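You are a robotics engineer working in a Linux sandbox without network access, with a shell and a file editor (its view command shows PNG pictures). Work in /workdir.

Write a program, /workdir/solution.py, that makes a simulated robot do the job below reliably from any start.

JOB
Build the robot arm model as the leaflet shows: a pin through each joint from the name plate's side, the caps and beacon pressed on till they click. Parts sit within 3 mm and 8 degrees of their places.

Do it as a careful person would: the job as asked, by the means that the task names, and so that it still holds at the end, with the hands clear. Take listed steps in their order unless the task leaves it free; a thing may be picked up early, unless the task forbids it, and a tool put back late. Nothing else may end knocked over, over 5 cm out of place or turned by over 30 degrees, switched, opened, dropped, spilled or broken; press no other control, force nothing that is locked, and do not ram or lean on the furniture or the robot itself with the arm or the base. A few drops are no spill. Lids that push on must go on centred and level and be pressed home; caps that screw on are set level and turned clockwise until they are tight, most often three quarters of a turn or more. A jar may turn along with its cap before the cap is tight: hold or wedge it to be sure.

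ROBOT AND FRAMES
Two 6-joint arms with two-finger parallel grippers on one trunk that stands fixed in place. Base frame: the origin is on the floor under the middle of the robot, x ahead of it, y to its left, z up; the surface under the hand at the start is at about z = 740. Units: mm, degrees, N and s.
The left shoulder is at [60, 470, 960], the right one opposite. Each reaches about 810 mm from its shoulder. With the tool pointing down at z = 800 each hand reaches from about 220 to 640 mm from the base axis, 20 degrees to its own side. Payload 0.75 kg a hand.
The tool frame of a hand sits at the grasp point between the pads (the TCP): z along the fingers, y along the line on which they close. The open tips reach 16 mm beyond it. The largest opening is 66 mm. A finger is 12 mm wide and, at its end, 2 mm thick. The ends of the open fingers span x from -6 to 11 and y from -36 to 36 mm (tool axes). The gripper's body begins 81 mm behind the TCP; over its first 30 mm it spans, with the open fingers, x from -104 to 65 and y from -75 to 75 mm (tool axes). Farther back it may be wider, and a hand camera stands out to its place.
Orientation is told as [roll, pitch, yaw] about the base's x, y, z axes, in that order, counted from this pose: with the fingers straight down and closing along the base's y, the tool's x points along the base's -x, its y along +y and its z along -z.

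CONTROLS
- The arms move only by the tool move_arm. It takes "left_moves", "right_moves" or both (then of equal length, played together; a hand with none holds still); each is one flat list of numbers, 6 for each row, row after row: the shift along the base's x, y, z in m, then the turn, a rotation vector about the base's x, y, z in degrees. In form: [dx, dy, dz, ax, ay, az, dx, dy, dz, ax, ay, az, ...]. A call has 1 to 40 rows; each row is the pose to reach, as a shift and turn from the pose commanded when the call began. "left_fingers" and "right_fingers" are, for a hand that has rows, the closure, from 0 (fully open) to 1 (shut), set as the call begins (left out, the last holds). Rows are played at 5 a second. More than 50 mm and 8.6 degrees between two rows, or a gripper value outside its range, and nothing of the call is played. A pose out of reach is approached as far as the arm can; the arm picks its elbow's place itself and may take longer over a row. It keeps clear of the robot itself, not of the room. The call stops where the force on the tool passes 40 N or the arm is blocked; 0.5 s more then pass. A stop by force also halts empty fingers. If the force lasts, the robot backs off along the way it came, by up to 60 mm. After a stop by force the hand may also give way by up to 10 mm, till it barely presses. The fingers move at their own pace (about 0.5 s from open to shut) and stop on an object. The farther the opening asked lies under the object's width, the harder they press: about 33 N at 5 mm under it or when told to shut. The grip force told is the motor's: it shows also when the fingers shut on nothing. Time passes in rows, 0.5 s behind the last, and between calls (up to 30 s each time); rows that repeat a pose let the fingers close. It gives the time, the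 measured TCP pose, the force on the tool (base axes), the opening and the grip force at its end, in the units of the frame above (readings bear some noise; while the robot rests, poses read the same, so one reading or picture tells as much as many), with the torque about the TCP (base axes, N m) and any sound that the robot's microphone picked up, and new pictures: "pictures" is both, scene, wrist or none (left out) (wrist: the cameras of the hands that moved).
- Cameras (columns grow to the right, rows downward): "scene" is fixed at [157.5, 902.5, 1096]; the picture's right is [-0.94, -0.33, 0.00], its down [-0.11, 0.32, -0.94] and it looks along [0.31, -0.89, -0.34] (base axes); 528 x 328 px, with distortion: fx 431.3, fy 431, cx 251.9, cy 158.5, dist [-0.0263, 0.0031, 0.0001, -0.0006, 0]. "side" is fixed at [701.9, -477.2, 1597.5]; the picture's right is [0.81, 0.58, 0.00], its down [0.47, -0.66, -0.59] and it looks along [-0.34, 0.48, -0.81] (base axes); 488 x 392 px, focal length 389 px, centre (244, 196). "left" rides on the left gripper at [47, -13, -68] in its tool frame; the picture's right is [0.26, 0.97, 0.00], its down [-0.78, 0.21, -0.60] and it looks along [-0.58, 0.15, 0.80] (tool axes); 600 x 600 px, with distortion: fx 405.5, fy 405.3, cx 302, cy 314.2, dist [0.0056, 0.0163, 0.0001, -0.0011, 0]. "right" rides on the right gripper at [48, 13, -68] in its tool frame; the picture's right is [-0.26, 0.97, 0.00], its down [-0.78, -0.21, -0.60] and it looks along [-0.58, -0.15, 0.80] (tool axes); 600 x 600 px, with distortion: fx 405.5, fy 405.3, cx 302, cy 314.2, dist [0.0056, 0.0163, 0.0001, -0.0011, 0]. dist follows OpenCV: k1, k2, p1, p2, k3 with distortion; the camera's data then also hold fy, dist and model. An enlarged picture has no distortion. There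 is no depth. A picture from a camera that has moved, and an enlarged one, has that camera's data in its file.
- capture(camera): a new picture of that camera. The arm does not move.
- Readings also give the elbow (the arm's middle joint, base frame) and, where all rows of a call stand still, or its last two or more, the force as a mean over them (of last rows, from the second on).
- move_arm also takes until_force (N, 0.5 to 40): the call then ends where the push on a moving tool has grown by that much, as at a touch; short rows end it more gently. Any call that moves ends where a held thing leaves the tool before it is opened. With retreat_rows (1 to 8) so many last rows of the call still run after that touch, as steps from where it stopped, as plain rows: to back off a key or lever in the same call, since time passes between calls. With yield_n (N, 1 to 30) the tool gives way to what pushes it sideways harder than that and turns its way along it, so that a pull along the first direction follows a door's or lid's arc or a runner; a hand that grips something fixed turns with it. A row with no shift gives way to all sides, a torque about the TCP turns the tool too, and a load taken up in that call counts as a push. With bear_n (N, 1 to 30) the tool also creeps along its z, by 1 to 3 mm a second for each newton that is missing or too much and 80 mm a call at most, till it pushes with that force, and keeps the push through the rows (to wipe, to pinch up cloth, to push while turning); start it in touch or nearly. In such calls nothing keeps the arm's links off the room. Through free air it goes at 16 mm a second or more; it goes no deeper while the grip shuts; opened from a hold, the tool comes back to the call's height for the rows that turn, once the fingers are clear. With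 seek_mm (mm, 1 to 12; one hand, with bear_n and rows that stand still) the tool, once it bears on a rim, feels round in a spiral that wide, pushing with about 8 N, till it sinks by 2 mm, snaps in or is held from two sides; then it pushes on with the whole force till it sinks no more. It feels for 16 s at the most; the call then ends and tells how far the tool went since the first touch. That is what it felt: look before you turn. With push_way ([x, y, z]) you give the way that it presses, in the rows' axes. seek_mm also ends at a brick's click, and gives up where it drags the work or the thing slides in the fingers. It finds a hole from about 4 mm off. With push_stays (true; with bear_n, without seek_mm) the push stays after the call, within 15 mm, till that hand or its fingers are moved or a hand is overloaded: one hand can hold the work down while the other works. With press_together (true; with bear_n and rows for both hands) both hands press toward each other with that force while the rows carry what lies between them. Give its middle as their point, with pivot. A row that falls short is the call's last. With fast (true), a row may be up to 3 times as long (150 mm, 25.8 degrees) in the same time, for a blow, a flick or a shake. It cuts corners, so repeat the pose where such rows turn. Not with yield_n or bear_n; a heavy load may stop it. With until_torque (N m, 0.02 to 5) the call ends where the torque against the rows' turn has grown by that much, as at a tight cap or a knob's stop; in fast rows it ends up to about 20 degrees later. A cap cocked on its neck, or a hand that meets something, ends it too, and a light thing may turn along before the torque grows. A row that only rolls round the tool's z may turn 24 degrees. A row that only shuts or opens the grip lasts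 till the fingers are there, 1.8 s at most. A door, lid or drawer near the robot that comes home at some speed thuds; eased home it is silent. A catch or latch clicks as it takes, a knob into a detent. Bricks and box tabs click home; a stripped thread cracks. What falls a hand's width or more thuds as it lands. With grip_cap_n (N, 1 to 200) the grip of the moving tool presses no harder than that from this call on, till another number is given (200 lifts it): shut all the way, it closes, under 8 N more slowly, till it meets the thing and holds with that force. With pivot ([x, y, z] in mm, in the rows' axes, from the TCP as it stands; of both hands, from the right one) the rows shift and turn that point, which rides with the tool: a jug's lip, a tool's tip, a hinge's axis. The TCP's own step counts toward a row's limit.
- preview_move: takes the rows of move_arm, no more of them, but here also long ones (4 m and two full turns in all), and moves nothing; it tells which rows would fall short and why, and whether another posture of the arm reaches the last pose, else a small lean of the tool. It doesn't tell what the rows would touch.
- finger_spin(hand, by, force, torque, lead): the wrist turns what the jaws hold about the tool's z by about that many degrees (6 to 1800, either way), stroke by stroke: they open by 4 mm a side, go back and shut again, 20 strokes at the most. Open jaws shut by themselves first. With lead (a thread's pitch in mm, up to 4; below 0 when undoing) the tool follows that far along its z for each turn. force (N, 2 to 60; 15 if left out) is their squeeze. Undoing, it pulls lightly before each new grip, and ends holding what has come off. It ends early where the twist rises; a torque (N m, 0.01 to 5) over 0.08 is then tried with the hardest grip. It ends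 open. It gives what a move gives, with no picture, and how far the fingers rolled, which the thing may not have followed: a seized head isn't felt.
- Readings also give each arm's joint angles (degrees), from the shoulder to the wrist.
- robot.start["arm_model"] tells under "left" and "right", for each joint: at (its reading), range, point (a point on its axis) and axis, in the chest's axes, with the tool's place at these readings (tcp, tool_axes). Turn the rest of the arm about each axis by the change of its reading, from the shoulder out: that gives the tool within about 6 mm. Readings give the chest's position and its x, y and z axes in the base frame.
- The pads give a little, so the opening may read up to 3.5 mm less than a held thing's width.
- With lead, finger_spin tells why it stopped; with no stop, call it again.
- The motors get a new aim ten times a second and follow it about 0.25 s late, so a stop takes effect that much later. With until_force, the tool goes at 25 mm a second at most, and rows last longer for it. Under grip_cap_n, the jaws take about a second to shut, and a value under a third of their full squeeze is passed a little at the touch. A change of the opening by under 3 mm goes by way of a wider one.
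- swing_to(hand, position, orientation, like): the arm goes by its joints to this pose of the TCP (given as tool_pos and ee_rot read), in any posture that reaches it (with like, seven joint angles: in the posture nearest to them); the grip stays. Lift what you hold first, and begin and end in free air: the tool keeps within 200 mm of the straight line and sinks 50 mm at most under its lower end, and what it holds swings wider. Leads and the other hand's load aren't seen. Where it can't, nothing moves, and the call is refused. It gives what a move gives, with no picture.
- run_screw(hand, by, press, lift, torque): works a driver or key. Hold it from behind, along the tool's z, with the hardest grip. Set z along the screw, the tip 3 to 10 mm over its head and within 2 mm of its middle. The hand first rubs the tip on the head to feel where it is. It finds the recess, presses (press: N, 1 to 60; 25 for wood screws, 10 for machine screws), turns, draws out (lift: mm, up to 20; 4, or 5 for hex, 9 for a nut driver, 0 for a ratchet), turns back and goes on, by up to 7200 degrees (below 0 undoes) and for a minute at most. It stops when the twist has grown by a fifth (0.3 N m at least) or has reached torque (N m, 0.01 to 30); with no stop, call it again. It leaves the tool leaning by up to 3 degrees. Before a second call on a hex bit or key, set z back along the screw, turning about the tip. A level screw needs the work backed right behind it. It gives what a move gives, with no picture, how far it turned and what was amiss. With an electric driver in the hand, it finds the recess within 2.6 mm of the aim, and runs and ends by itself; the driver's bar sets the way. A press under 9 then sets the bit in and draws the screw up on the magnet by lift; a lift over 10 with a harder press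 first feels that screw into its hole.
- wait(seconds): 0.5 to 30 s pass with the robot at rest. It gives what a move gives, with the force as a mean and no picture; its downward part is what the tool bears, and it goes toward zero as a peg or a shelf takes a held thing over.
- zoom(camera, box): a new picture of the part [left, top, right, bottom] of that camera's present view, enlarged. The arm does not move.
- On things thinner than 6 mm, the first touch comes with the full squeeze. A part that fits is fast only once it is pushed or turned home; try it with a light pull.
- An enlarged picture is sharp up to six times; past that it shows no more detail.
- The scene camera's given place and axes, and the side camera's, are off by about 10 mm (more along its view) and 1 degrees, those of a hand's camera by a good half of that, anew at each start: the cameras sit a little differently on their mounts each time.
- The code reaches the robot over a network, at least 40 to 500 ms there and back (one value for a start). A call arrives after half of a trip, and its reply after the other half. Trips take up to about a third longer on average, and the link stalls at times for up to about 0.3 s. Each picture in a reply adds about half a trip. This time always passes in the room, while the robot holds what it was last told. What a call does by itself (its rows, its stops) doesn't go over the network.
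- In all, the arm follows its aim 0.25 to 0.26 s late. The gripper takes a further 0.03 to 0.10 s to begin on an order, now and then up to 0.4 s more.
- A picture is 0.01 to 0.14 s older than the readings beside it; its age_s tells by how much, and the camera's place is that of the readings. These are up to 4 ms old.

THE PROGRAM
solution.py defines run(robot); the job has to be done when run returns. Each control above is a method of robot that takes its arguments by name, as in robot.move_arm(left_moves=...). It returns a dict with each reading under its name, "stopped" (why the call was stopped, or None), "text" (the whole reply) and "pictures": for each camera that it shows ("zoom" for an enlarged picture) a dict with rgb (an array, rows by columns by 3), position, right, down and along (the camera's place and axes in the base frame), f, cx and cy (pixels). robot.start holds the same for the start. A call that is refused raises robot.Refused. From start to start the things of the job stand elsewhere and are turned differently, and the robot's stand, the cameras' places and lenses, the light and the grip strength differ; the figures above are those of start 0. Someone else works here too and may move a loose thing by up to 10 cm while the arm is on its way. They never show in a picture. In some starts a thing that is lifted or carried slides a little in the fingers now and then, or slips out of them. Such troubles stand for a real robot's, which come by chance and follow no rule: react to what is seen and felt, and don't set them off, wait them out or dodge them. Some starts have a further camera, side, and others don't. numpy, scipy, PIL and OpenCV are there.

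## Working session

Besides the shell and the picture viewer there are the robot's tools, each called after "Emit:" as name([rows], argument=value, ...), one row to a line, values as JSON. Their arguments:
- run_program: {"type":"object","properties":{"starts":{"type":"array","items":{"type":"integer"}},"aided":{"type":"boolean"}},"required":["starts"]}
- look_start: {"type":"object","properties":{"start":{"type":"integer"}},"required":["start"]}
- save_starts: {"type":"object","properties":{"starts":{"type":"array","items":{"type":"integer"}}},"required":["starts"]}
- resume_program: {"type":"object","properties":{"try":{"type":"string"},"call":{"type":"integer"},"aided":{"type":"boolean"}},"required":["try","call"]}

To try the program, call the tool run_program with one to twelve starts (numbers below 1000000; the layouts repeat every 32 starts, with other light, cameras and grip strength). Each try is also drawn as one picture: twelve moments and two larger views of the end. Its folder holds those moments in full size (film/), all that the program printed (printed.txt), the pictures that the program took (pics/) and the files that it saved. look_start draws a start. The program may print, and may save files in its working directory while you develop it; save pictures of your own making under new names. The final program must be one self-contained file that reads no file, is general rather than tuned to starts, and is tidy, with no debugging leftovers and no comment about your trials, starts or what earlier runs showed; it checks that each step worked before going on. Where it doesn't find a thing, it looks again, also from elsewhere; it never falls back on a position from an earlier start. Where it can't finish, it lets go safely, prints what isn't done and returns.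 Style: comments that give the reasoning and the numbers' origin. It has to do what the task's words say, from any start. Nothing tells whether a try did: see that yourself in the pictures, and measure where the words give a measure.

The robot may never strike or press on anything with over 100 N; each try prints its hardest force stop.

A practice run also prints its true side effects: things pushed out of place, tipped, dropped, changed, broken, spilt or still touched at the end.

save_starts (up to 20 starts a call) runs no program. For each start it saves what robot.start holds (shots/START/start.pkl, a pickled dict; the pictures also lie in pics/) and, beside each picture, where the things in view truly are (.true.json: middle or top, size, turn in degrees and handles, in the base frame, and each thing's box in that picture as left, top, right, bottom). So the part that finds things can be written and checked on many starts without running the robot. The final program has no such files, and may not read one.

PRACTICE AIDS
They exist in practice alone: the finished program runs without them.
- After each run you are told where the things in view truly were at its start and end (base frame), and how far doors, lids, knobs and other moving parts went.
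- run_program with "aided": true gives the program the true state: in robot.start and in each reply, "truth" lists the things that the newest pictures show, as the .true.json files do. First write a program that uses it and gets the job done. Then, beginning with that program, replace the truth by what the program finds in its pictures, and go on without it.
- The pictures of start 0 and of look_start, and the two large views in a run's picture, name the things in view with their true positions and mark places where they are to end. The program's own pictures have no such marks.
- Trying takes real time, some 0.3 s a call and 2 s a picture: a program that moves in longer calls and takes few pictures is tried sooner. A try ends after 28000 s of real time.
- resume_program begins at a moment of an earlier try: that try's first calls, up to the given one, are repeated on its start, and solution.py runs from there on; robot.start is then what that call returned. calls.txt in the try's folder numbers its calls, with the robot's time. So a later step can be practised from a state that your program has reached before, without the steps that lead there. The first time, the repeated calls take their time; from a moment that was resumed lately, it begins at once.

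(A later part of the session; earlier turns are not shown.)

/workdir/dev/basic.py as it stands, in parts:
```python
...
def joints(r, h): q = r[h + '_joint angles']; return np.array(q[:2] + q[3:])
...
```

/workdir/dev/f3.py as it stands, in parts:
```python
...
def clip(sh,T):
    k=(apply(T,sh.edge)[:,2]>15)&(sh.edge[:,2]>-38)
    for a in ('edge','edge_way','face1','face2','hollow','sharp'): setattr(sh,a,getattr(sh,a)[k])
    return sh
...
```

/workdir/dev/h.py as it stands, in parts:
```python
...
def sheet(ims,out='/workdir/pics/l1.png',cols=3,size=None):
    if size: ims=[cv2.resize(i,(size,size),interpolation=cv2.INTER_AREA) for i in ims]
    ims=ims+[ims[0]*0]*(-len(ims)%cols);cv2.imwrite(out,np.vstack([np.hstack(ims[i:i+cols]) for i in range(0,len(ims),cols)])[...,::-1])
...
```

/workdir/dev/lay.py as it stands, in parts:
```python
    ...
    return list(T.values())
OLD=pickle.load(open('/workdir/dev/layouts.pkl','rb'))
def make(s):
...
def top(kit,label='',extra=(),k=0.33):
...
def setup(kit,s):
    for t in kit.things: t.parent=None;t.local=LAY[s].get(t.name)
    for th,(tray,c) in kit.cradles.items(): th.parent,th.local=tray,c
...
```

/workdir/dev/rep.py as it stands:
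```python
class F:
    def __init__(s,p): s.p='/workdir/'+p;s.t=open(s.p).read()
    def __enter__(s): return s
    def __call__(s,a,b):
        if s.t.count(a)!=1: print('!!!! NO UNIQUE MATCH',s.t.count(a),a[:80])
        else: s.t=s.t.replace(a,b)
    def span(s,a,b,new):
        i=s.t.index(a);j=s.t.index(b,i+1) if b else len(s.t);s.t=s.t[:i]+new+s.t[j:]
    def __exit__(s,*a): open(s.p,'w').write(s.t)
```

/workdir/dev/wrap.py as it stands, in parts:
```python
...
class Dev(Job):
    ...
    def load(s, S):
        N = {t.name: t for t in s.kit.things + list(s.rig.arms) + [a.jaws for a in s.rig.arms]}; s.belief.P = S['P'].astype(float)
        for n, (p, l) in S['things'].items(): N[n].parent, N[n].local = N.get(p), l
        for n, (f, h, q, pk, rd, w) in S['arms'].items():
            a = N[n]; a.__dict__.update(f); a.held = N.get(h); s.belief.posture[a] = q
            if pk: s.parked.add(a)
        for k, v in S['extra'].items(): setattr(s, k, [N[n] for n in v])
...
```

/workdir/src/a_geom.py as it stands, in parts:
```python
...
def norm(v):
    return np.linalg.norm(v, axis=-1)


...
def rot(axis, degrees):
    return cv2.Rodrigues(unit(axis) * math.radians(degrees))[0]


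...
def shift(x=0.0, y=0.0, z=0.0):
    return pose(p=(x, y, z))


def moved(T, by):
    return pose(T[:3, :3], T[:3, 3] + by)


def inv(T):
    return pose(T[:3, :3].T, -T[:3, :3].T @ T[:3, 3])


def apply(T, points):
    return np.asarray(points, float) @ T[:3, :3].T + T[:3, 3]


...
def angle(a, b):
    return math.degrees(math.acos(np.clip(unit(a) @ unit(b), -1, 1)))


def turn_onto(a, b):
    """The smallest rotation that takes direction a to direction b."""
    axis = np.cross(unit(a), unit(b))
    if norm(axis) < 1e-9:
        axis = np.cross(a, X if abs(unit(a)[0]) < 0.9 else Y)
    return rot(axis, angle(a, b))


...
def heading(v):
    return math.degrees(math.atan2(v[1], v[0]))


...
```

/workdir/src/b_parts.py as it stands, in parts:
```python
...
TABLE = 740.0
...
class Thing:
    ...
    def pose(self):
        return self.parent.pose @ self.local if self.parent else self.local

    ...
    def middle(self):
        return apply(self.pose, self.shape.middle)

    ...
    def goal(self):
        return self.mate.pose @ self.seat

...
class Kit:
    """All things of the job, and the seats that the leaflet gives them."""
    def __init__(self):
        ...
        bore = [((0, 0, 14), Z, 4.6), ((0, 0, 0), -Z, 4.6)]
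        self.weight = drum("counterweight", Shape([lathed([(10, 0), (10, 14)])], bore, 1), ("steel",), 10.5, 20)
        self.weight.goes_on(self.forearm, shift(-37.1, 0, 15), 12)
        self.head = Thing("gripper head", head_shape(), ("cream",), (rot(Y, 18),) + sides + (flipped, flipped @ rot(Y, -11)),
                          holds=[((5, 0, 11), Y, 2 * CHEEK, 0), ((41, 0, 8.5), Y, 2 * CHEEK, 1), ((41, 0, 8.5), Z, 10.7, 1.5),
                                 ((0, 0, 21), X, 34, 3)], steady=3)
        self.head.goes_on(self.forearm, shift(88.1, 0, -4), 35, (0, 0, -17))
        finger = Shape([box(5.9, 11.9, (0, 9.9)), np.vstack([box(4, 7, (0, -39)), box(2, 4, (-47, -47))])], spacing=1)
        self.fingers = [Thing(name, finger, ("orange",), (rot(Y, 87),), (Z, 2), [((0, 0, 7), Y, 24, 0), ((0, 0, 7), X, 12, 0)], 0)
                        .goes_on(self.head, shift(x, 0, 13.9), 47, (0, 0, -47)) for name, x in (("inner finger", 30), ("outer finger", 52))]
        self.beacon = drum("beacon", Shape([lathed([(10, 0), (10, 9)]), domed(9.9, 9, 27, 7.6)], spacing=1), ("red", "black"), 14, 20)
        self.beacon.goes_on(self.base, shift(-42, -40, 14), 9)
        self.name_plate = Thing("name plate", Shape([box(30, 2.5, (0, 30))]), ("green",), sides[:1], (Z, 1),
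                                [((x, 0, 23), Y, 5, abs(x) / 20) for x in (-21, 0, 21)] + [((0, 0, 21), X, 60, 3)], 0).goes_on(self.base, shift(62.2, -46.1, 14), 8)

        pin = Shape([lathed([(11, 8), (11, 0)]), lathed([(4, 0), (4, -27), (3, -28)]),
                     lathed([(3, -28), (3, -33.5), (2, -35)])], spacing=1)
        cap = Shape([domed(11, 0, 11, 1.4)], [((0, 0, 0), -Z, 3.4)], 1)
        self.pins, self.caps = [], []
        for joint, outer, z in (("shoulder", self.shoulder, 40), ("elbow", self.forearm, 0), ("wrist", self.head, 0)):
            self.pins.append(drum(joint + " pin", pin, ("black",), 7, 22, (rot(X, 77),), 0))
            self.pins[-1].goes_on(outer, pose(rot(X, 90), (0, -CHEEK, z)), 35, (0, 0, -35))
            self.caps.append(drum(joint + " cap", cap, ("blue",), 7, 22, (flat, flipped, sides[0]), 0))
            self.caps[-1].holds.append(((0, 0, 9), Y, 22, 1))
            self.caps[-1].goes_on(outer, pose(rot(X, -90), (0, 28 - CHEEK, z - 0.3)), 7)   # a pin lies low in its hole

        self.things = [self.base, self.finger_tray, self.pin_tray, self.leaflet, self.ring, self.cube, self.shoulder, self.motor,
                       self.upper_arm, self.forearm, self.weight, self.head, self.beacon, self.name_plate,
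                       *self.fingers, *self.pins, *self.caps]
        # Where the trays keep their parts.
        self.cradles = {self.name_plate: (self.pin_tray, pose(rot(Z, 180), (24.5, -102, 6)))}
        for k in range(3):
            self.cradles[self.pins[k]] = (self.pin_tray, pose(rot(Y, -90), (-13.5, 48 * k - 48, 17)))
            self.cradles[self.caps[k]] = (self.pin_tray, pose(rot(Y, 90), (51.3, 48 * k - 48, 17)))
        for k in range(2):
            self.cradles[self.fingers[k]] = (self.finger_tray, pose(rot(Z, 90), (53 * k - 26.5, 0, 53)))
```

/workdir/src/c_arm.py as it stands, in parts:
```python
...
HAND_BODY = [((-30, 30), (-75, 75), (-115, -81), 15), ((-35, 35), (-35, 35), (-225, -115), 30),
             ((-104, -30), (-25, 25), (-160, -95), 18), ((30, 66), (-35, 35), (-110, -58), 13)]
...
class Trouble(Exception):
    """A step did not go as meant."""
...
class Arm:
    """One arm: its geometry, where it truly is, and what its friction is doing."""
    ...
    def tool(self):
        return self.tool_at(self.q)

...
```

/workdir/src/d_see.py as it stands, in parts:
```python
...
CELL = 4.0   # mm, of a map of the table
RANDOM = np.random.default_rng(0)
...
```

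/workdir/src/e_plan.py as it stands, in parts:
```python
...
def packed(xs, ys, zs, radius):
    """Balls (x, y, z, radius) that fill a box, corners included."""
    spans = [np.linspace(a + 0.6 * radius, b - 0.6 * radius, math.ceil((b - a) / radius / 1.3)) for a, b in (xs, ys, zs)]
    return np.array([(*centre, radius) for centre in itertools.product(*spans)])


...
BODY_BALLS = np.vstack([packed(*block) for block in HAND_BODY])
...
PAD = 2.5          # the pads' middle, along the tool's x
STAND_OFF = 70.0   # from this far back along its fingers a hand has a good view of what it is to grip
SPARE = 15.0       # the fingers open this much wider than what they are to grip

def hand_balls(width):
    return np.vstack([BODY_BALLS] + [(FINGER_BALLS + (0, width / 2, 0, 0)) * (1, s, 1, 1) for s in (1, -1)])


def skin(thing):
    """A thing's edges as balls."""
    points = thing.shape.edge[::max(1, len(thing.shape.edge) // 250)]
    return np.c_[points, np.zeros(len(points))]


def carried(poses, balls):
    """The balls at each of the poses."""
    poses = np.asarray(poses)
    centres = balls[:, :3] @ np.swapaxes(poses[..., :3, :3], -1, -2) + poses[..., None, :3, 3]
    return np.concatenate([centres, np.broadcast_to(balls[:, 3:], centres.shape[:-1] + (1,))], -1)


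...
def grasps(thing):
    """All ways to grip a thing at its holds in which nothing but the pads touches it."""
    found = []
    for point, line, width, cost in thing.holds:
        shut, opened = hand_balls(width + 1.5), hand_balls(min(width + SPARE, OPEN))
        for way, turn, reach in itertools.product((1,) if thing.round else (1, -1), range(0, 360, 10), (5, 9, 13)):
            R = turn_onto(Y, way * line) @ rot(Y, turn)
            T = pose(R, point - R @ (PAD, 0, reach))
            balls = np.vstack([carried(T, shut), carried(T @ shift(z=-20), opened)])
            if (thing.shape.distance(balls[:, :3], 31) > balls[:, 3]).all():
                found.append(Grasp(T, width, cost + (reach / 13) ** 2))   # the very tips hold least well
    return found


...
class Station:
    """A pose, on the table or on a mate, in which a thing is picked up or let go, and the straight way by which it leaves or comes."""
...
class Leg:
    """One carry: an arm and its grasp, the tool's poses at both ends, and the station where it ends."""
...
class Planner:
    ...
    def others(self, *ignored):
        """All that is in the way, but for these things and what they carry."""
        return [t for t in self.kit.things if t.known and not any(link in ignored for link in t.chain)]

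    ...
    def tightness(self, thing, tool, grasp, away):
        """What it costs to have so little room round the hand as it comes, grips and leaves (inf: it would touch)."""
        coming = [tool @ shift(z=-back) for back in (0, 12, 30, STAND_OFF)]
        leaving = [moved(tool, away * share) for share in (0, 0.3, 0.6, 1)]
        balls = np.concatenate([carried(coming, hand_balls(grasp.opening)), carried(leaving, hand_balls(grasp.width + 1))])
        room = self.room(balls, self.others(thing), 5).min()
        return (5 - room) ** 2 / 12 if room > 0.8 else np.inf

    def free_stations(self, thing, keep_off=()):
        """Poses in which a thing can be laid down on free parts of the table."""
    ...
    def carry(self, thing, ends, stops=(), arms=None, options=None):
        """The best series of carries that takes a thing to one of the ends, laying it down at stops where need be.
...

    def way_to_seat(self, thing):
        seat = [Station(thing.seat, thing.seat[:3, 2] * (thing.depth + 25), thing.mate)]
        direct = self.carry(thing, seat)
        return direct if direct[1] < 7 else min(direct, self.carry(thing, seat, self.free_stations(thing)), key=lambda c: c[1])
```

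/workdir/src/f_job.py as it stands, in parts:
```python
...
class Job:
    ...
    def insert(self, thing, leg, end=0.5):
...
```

```bash
cd /workdir && cat > /tmp/e.py <<'E'
import sys; sys.path.insert(0,'/workdir/dev')
from rep import *
with F('src/b_parts.py') as r:
    r('''[((0, 0, 7), Y, 24, 0), ((0, 0, 7), X, 12, 0)], 0)''','''[((0, 0, 7), Y, 24, 0), ((0, 0, 7), X, 12, 0)])''')
    r('''(rot(X, 77),), 0))''','''(rot(X, 77),)))''')
    r('''(flat, flipped, sides[0]), 0))''','''(flat, sides[0], flipped), 2))''')
    r('''        self.things = [self.base, self.finger_tray, self.pin_tray, self.leaflet, self.ring, self.cube, self.shoulder, self.motor,
                       self.upper_arm, self.forearm, self.weight, self.head, self.beacon, self.name_plate,
                       *self.fingers, *self.pins, *self.caps]
''','''        joints = list(zip(self.pins, self.caps))
        self.parts = [self.ring, self.cube, self.shoulder, self.motor, self.upper_arm, *joints[0], self.forearm, *joints[1],
                      self.weight, self.head, *joints[2], *self.fingers, self.beacon, self.name_plate]   # in the leaflet's order
        self.things = [self.base, self.finger_tray, self.pin_tray, self.leaflet, *self.parts]
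''')
with F('src/e_plan.py') as r:
    r('''        for way, turn, reach in itertools.product((1,) if thing.round else (1, -1), range(0, 360, 10), (5, 9, 13)):''',
      '''        for way, turn, reach in itertools.product((1,) if thing.round else (1, -1), range(0, 360, 5 if thing.round else 10), (5, 9, 13)):''')
    r.span('''    def way_to_seat(self''',None,'''    def seat(self, thing):
        short = HUNG * (thing in self.kit.caps)
        return Station(thing.seat @ shift(z=short), thing.seat[:3, 2] * (thing.depth + 20), thing.mate)

    def way_to_seat(self, thing):
        direct = self.carry(thing, [self.seat(thing)])
        return direct if direct[1] < 8 else min(direct, self.carry(thing, [self.seat(thing)], self.free_stations(thing)), key=lambda c: c[1])

    def base_way(self):
        """Poses through which to slide the base to near its best place, and the loose parts that lie in that way.

        The way has two corners and an end, each (x, y, heading); it is improved by random trial on a map of the table.
        """
        base, things = self.kit.base, self.others(self.kit.base)
        x, y = np.mgrid[0:900:CELL, -600:600:CELL]
        fixed, loose = x - 195, np.zeros(x.shape, int)   # the distance from what has to stay; a bit for each loose part
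        for k, thing in enumerate(things):
            free = np.ones(x.shape, np.uint8)
            for solid in thing.shape.solids:
                cv2.fillConvexPoly(free, cv2.convexHull(np.round((apply(thing.pose, solid)[:, 1::-1] + (600, 0)) / CELL).astype(np.int32)), 0)
            far = cv2.distanceTransform(free, cv2.DIST_L2, 5) * CELL
            if thing.mate and not thing.parent:
                loose |= (far < 16) << k
            else:
                fixed = np.minimum(fixed, far)
        centre = base.shape.middle * (1, 1, 0)
        rim = (base.shape.edge[base.shape.edge[:, 2] < 0.1] - centre)[::4] @ (1, 1j, 0)
        start = np.r_[base.middle[:2], heading(base.pose[:, 0])]

        def filled(ways):
            corners = np.concatenate([np.broadcast_to(start, ways[:, :1].shape), ways], 1)
            return np.linspace(corners[:, :-1], corners[:, 1:], 21, axis=2)[:, :, 1:].reshape(len(ways), -1, 3)

        def judged(ways):
            path = filled(ways)
            swept = (path[..., :1] + 1j * (path[..., 1:2] + 600) + rim * np.exp(1j * np.radians(path[..., 2:]))) / CELL
            cells = np.clip(swept.real.round().astype(int), 0, len(x) - 1), np.clip(swept.imag.round().astype(int), 0, x.shape[1] - 1)
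            room, hit = fixed[cells].min(2), np.bitwise_or.reduce(loose[cells], (1, 2))[:, None] >> np.arange(len(things)) & 1
            off = ways[:, -1] - WORK_PLACE
            off[:, 2] = (off[:, 2] + 180) % 360 - 180
            return (((off / WORK_LEEWAY) ** 2).sum(1) + norm(np.diff(path, axis=1) * (1, 1, 1.5)).sum(1) / 400 + 1.5 * hit.sum(1)
                    + (np.clip(12 - room, 0, None) ** 2).mean(1) * 20 + np.exp(-room / 15).mean(1) * 3 + np.exp(-room[:, -1] / 15) * 4), hit

        ways = np.array([np.linspace(start, WORK_PLACE + (0, 0, turn), 4)[1:] for turn in (0, 360)])
        for spread in np.geomspace(70, 2, 24):
            tried = ways[RANDOM.integers(len(ways), size=300)] + RANDOM.normal(0, spread, (300, 3, 3)) * (RANDOM.random((300, 3, 3)) < 0.5)
            ways = np.vstack([ways, tried])
            ways = ways[np.argsort(judged(ways)[0])[:30]]
        path = np.array([pose(rot(Z, yaw), (px, py, TABLE)) @ shift(*-centre) for px, py, yaw in filled(ways[:1])[0]])
        return path, list(itertools.compress(things, judged(ways[:1])[1][0]))

    def drag(self, path):
        """The grip by which a hand takes the base farthest along a path, and through how many of its poses."""
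        base, shoulder = self.kit.base, self.kit.shoulder
        handle = shoulder if shoulder.parent is base else base
        moves, choices, best = np.array([base.pose, *path]) @ inv(base.pose), [], (np.inf, None, 0)
        for arm, grasp in itertools.product(self.arms, grasps(handle)):
            effort = np.maximum.accumulate(self.effort(arm, moves @ handle.pose @ grasp.tool, 0 * Z))
            costs = (effort + grasp.cost)[1:] - 12 * np.arange(1, len(moves)) / len(path)
            choices.append((costs.min(), costs, arm, grasp))
        for least, costs, arm, grasp in sorted(choices, key=lambda c: c[0]):
            tools = moves @ handle.pose @ grasp.tool
            if least < best[0] and least + (tight := self.tightness(handle, tools[0], grasp, 0 * Z)) < best[0]:
                clear = np.minimum.accumulate(self.room(carried(tools[1:], BODY_BALLS), self.others(base)) > 8)
                costs = np.where(clear, costs + tight, np.inf)
                best = min(best, (costs.min(), Leg(arm, grasp, tools[0], None, None), costs.argmin() + 1), key=lambda b: b[0])
        if not best[1]:
            raise Trouble("no hand can slide the base")
        return handle, *best[1:]
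''')
    r('''SPARE = 15.0 ''','''HUNG = 2.5         # a cap hangs on its pin this far short of its click
# Where the base's middle is best put (x, y, heading), and how far off that may be.  By the arms' reach, only there can
# the right hand, which alone gets at the pins and caps, work on both sides of the model while the left one helps.
WORK_PLACE, WORK_LEEWAY = np.array([360, -8, -100]), np.array([35, 30, 12])
SPARE = 15.0 ''')
    r('''        room = self.room(balls, self.others(thing), 5).min()''','''        room = self.room(balls, [t for t in self.others() if t is not thing], 5).min()''')
E
python /tmp/e.py; cd dev; cat > p9.py <<'E'
from lay import *
from multiprocessing import Pool
kit=Kit();arms=[Arm('left'),Arm('right')];pl=Planner(kit,arms)
def ev(s):
    setup(kit,s);t0=time.time();path,bl=pl.base_way();t1=time.time();im=top(kit,s,path[4::5]);end=path[-1];full=path
    o=f"{s} {apply(end,kit.base.shape.middle)[:2].round()} {heading(end[:,0]):.0f} {[b.name for b in bl]} {t1-t0:.0f}s"
    for b in bl: b.local=None
    while len(path):
        try: h,leg,n=pl.drag(path)
        except Trouble: o+=' FAIL';break
        o+=f" {leg.arm.name[0]}{n}/w{leg.grasp.width}/{angle(leg.first[:3,2],-Z):.0f}";kit.base.local=path[n-1];path=path[n:]
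    print(o,f'{time.time()-t1:.0f}s',flush=True);return im,(full,[b.name for b in bl])
if __name__=='__main__':
  with Pool(2) as p: R=p.map(ev,range(32))
  sheet([r[0] for r in R],cols=5);pickle.dump([r[1] for r in R],open('ways.pkl','wb'))
E
time OMP_NUM_THREADS=1 python p9.py | sort -n
```

```text
0 [358. -16.] -100 [] 1s r60/w20/20 1s
1 [358. -14.] -100 [] 1s l60/w20/0 0s
2 [359. -10.] -100 [] 1s l60/w20/0 0s
3 [358.  -0.] -100 [] 1s r60/w20/30 0s
4 [359. -16.] -100 ['upper arm'] 1s r60/w20/10 1s
5 [360. -13.] -100 ['shoulder'] 1s l60/w20/20 0s
6 [357. -32.] -100 [] 1s r60/w20/0 0s
7 [380. -30.] -100 ['motor'] 1s r60/w20/30 0s
8 [389. -17.] -105 [] 1s r54/w48/30 l6/w20/10 0s
9 [359. -16.] -101 ['shoulder', 'motor'] 1s r47/w20/20 r13/w20/10 0s
10 [359. -12.] -100 [] 1s r60/w20/10 0s
11 [354.  -8.] -101 [] 1s r48/w20/30 l12/w20/10 0s
12 [342.  -9.] -97 ['upper arm'] 1s r60/w20/10 0s
13 [357. -25.] -101 [] 1s r60/w20/0 0s
14 [355. -26.] -100 ['motor'] 1s l60/w20/20 0s
15 [360. -12.] -100 [] 1s r60/w20/10 0s
16 [359. -16.] -100 ['motor'] 1s l60/w20/20 0s
17 [358. -16.] -100 ['shoulder'] 1s l60/w20/40 0s
18 [360. -16.] -100 ['gripper head'] 1s l60/w20/30 0s
19 [325. -11.] -95 [] 1s r60/w20/0 0s
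20 [348. -21.] -100 ['gripper head'] 1s r60/w20/0 0s
21 [360. -10.] -100 [] 1s l60/w20/0 0s
22 [351. -42.] -100 [] 1s r60/w20/10 0s
23 [356. -20.] -100 [] 1s l60/w20/0 0s
24 [368.  11.] -102 ['forearm'] 1s l60/w48/40 0s
25 [353. -17.] -100 [] 1s r60/w20/10 0s
26 [356.  -9.] -99 ['forearm'] 1s r60/w20/10 0s
27 [359. -16.] -101 [] 1s l60/w20/30 0s
28 [357. -71.] -99 ['motor'] 1s r56/w48/10 r4/w20/0 0s
29 [360. -16.] -100 ['cube', 'forearm'] 1s l60/w20/20 0s
30 [359. -17.] -99 ['motor'] 1s r60/w20/30 0s
31 [360.  -8.] -100 ['motor'] 1s l60/w20/20 0s
real	0m13.424s
user	0m23.206s
sys	0m2.232s
```

View /workdir/pics/l1.png

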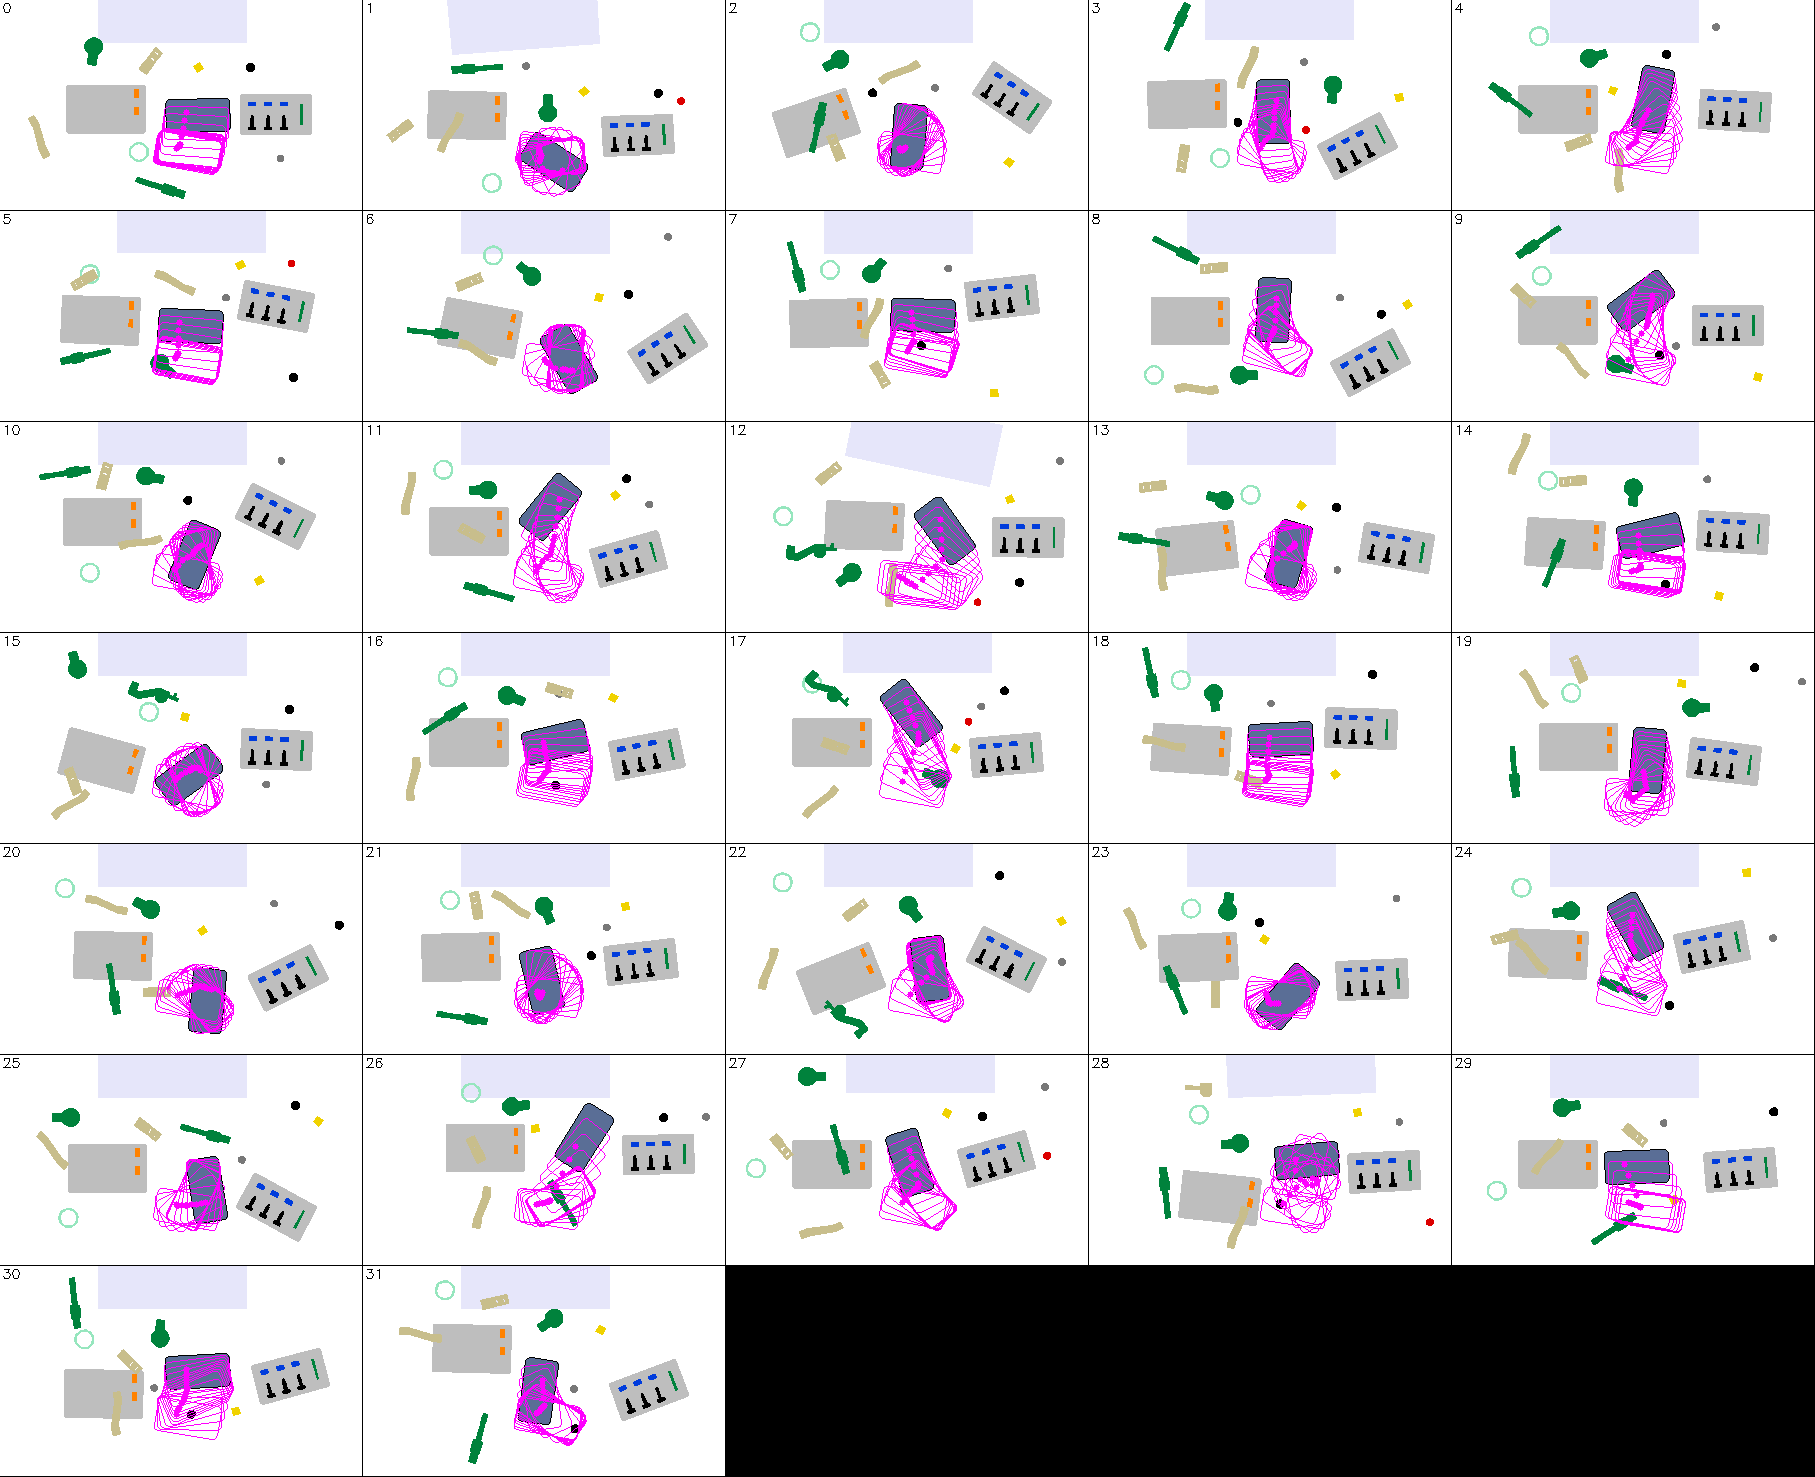

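```bash
cd /workdir/dev; cat > p10.py <<'E'
from lay import *
from multiprocessing import Pool
kit=Kit();arms=[Arm('left'),Arm('right')];pl=Planner(kit,arms);W=pickle.load(open('ways.pkl','rb'))
sn=lambda t:''.join(w[:3] for w in t.name.split())
def ev(s):
    setup(kit,s);t0=time.process_time();path,bl=W[s];o=f'{s}'
    for b in kit.parts:
        if b.name in bl:
            legs,c=pl.carry(b,pl.free_stations(b,carried(path[::3],skin(kit.base))[...,:2]))
            if legs: b.local=legs[-1].station.pose
            else: o+=f' BLOCK {b.name}';b.local=None
    kit.base.local=path[-1]
    for t in kit.parts:
        if t.known and (len(sys.argv)<3 or sn(t) in sys.argv[2]):
            legs,c=pl.way_to_seat(t)
            if c>6 or len(legs)>1: o+=f" {sn(t)}:{''.join(l.arm.name[0] for l in legs)}{c:.0f}"
        t.parent,t.local=t.mate,t.seat
    print(o,f'{time.process_time()-t0:.0f}s',flush=True)
if __name__=='__main__':
  for t in kit.parts: grasps(t)
  print('grasps',time.process_time())
  with Pool(2) as p: p.map(ev,eval(sys.argv[1]),1)
E
time OMP_NUM_THREADS=1 python p10.py "range(32)" | sort -n
```

```text
0 upparm:inf grihea:ll9 nampla:inf 15s
grasps 5.071458577
1 upparm:inf nampla:inf 20s
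2 upparm:inf nampla:inf 14s
3 upparm:inf shopin:rr6 for:ll6 elbpin:rr6 bea:rl7 nampla:inf 43s
4 cub:inf sho:ll6 upparm:inf nampla:inf 15s
5 upparm:inf nampla:inf 18s
6 rin:inf upparm:inf elbpin:rr6 wripin:rr6 nampla:inf 23s
7 sho:ll6 upparm:inf wricap:r6 13s
8 upparm:inf shopin:rr6 for:ll9 elbpin:rr6 grihea:ll8 wripin:rr6 22s
9 upparm:inf nampla:inf 13s
10 sho:inf upparm:inf for:ll7 nampla:inf 15s
11 upparm:inf nampla:inf 12s
12 upparm:inf for:ll10 bea:rl10 nampla:inf 32s
13 upparm:inf nampla:inf 13s
14 sho:inf upparm:inf grihea:ll8 nampla:inf 13s
15 upparm:inf for:inf nampla:inf 12s
16 sho:ll6 upparm:inf for:l7 cou:inf grihea:inf nampla:inf 14s
17 upparm:inf for:inf nampla:inf 17s
18 upparm:inf nampla:inf 15s
19 cub:inf upparm:inf grihea:inf wripin:rr6 nampla:inf 19s
20 sho:ll10 upparm:inf shopin:rr6 elbpin:rr6 wripin:rr6 nampla:inf 27s
21 sho:inf upparm:inf nampla:inf 13s
22 sho:rr11 upparm:inf for:lll15 wripin:rr6 nampla:inf 22s
23 sho:ll5 upparm:inf nampla:inf 15s
24 upparm:inf nampla:inf 12s
25 upparm:inf for:rl4 wripin:rr6 nampla:inf 22s
26 rin:inf cub:inf sho:inf upparm:inf nampla:inf 12s
27 sho:ll6 upparm:inf grihea:inf nampla:inf 17s
28 upparm:inf grihea:inf innfin:inf outfin:inf nampla:inf 31s
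29 sho:ll4 upparm:inf nampla:inf 16s
30 upparm:inf nampla:inf 21s
31 rin:l7 sho:inf upparm:inf shopin:rr6 elbpin:rr6 grihea:inf outfin:l7 nampla:inf 24s
real	5m3.699s
user	9m52.198s
sys	0m1.703s
```

```bash
cd /workdir/dev; cat > p11.py <<'E'
from p10 import *
def why(s,name,top=4):
    setup(kit,s);path,bl=W[s];kit.base.local=path[-1]
    for t in kit.parts:
        if t.name==name: break
        t.parent,t.local=t.mate,t.seat
    for b in kit.parts:
        if b.name in bl and not b.parent and b is not t: b.local=None
    G=grasps(t);own=t.twins[:,None]@np.array([g.tool for g in G]);print(s,name,t.middle.round(),len(G))
    for nm,st in (('pick',Station(t.pose)),('seat',pl.seat(t))):
        T=st.pose@own;tight=np.array([[pl.tightness(t,T[k,g],G[g],st.away) if T[k,g,2,2]<0.1 else np.inf for g in range(len(G))] for k in range(len(own))])
        print(' ',nm,'clear',np.isfinite(tight).sum(),end='')
        for a in arms:
            e=pl.effort(a,T,st.away);c=(e+tight).min(0);gs=[g for g in np.argsort(c) if c[g]<np.inf]
            print(' |',a.name,np.isfinite(e).sum(),len(gs),sorted({(G[g].width,*(G[g].tool[:3,2]*10).round().astype(int).tolist()) for g in gs})[:top],end='')
        print()
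if __name__=='__main__':
  for a in sys.argv[1:]: s,n=a.split(':');why(int(s),n,12)
E
python p11.py "0:upper arm" "0:name plate" "28:inner finger" 4:cube 27:gripper\ head 28:gripper\ head 17:forearm
```

```text
0 upper arm [406. 433. 747.] 794
  pick clear 132 | left 686 68 [(20.2, -2, -8, 5), (20.2, -2, -8, 6), (20.2, -2, -7, 7), (20.2, -1, -10, 2), (20.2, -1, -10, 3), (20.2, -1, -9, 4), (20.2, 0, -10, -1), (20.2, 0, -10, 1), (20.2, 1, -10, -3), (20.2, 1, -10, -2), (20.2, 1, -9, -4), (20.2, 2, -8, -6)] | right 0 0 []
  seat clear 562 | left 511 205 [(20.2, -2, 6, 8), (20.2, -2, 7, 7), (20.2, -2, 8, 6), (20.2, -1, 9, 4), (20.2, 1, 9, -4), (20.2, 1, 10, -3), (20.2, 2, 6, -8), (20.2, 2, 7, -7), (20.2, 2, 8, -6), (20.2, 2, 8, -5), (22, 0, 0, -10), (22, 0, 2, -10)] | right 343 138 [(20.2, -2, 7, 7), (20.2, -2, 8, 6), (20.2, -1, 9, 4), (20.2, 1, 9, -4), (20.2, 1, 10, -3), (20.2, 2, 7, -7), (20.2, 2, 8, -6), (20.2, 2, 8, -5), (22, 0, 3, -9), (22, 0, 5, -9), (22, 0, 6, -8), (22, 0, 8, -6)]
0 name plate [ 474. -363.  761.] 864
  pick clear 259 | left 0 0 [] | right 279 188 [(5, -8, 0, -6), (5, -6, 0, -8), (5, -5, 0, -9), (5, -3, 0, -9), (5, -2, 0, -10), (5, 0, 0, -10), (5, 2, 0, -10), (5, 3, 0, -9), (5, 5, 0, -9), (5, 6, 0, -8), (60, 0, -6, -8), (60, 0, -5, -9)]
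  seat clear 0 | left 258 0 [] | right 271 0 []
28 inner finger [373.  64. 774.] 432
  pick clear 66 | left 312 52 [(12, 0, -8, -6), (12, 0, -6, -8), (12, 0, -5, -9), (12, 0, 5, -9), (12, 0, 6, -8), (12, 0, 8, -6), (24, -8, 0, -6), (24, -6, 0, -8), (24, -5, 0, -9), (24, 5, 0, -9), (24, 6, 0, -8), (24, 8, 0, -6)] | right 178 16 [(12, 0, -8, -6), (12, 0, -6, -8), (12, 0, -5, -9), (12, 0, 5, -9), (12, 0, 6, -8), (12, 0, 8, -6)]
  seat clear 28 | left 144 0 [] | right 352 18 [(24, -9, 0, -5), (24, -9, 0, -3), (24, -8, 0, -6), (24, -6, 0, -8), (24, -5, 0, -9), (24, -3, 0, -9), (24, -2, 0, -10), (24, 0, 0, -10), (24, 2, 0, -10), (24, 3, 0, -9), (24, 5, 0, -9), (24, 6, 0, -8)]
4 cube [547.  65. 751.] 216
  pick clear 138 | left 94 0 [] | right 0 0 []
  seat clear 128 | left 156 18 [(22, -6, 0, -8), (22, -5, 0, -9), (22, -3, 0, -9), (22, 3, 0, -9), (22, 5, 0, -9), (22, 6, 0, -8)] | right 300 38 [(22, -9, 0, -5), (22, -8, 0, -6), (22, -6, 0, -8), (22, -5, 0, -9), (22, -3, 0, -9), (22, -2, 0, -10), (22, 0, 0, -10), (22, 2, 0, -10), (22, 3, 0, -9), (22, 5, 0, -9), (22, 6, 0, -8), (22, 8, 0, -6)]
27 gripper head [544. 383. 760.] 602
  pick clear 68 | left 222 52 [(26.8, -6, 0, 8), (26.8, -5, 0, 9), (26.8, -3, 0, 9), (26.8, -2, 0, 10), (26.8, 0, 0, 10), (26.8, 2, 0, 10), (26.8, 3, 0, 9), (26.8, 5, 0, 9)] | right 0 0 []
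  seat clear 283 | left 157 31 [(10.7, 5, 9, 0), (26.8, 3, 0, -9), (26.8, 5, 0, -9), (26.8, 6, 0, -8), (34, 0, 3, -9), (34, 0, 5, -9), (34, 0, 6, -8), (34, 0, 8, -6), (34, 0, 9, -5), (34, 0, 9, -3)] | right 269 210 [(10.7, -10, -2, 0), (10.7, -10, 0, 0), (10.7, -10, 2, 0), (10.7, -9, -5, 0), (10.7, -9, -3, 0), (10.7, -9, 3, 0), (10.7, -8, -6, 0), (10.7, -8, 6, 0), (10.7, -6, -8, 0), (10.7, -5, -9, 0), (10.7, 5, 9, 0), (26.8, -10, 0, -2)]
28 gripper head [716. 220. 753.] 602
  pick clear 31 | left 0 0 [] | right 0 0 []
  seat clear 283 | left 124 15 [(10.7, 5, 9, 0), (26.8, 5, 0, -9), (26.8, 6, 0, -8), (34, 0, 6, -8), (34, 0, 8, -6), (34, 0, 9, -5), (34, 0, 9, -3)] | right 282 225 [(10.7, -10, -2, 0), (10.7, -10, 0, 0), (10.7, -10, 2, 0), (10.7, -9, -5, 0), (10.7, -9, -3, 0), (10.7, -9, 3, 0), (10.7, -8, -6, 0), (10.7, -8, 6, 0), (10.7, -6, -8, 0), (10.7, -5, -9, 0), (10.7, 5, 9, 0), (26.8, -10, 0, -2)]
17 forearm [647. 244. 753.] 437
  pick clear 39 | left 28 0 [] | right 0 0 []
  seat clear 242 | left 146 96 [(14, 0, 0, -10), (19, 1, 10, -1), (19, 3, 9, -2), (22, 0, 3, -9), (22, 0, 5, -9), (22, 0, 6, -8), (22, 0, 8, -6), (22, 0, 9, -5), (22, 0, 9, -3), (22, 0, 10, -2), (26.8, 0, 0, -10), (26.8, 2, 0, -10)] | right 179 124 [(14, -10, 0, -2), (14, -10, 0, 0), (14, -9, 0, -5), (14, -9, 0, -3), (14, -8, 0, -6), (14, -6, 0, -8), (14, -5, 0, -9), (14, -3, 0, -9), (14, -2, 0, -10), (19, 1, 10, -1), (22, 0, -3, -9), (22, 0, -2, -10)]
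```

```bash
cd /workdir/dev; cat > p12.py <<'E'
from p10 import *
setup(kit,0);kit.base.local=W[0][0][-1]
for t in kit.parts[:-1]: t.parent,t.local=t.mate,t.seat
t=kit.name_plate;nb=np.cumsum([len(packed(*b)) for b in HAND_BODY]);out=[]
for point,line,width in [((x,0,z),Y,5) for x in(-24,0,24) for z in (16,24)]+[((0,0,21),X,60),((0,0,26),X,60)]:
  for way,turn,reach in itertools.product((1,-1),range(95,270,5),(5,9,13)):
    R=turn_onto(Y,way*line)@rot(Y,turn);T=t.goal@pose(R,point-R@(PAD,0,reach))
    if T[2,2]>0: continue
    op=min(width+12,66)
    b=np.concatenate([carried([T@shift(z=-k) for k in(0,12,30,70)],hand_balls(op)),carried([moved(T,Z*k) for k in(0,9,18)],hand_balls(width+1))])
    if pl.room(b,[],10).min()<-8: continue
    rs={o.name:pl.room(b,[o],10).min() for o in [kit.base]+kit.parts[2:-1]};rs={'room':pl.room(b,[],10).min()-1e-3,**rs};k=min(rs,key=rs.get)
    out.append((round(rs[k],1),k,point,width,way,reach,round(angle(T[:3,2],-Z)),R[:,2].round(1).tolist(),'camup' if T[2,0]>0 else 'camdown'))
for w in(5,60):
  seen=set()
  for o in sorted(out,reverse=True):
    if o[3]==w and o[0]>-3 and str(o[6:]) not in seen: seen.add(str(o[6:]));print(*o)
E
python p12.py; python - <<'E'
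import pickle
S=pickle.load(open('/workdir/shots/0/start.pkl','rb'));print([j['range'] for j in S['arm_model']['left']['joints']] if 'joints' in S['arm_model']['left'] else S['arm_model']['left'].keys())
E
```

```text
6.7 outer finger (24, 0, 24) 5 -1 13 65 [-0.9, -0.0, -0.4] camdown
0.5 gripper head (24, 0, 24) 5 -1 13 60 [-0.9, -0.0, -0.5] camdown
0.2 base (24, 0, 16) 5 -1 13 55 [-0.8, -0.0, -0.6] camdown
-0.4 room (24, 0, 24) 5 -1 13 70 [-0.9, -0.0, -0.3] camdown
-2.2 outer finger (24, 0, 16) 5 -1 9 50 [-0.8, -0.0, -0.6] camdown
2.2 gripper head (0, 0, 26) 60 -1 9 35 [0.0, 0.6, -0.8] camdown
-2.3 gripper head (0, 0, 26) 60 -1 13 30 [0.0, 0.5, -0.9] camdown
dict_keys(['at', 'range', 'point', 'axis', 'slides', 'tcp', 'tool_axes'])
```

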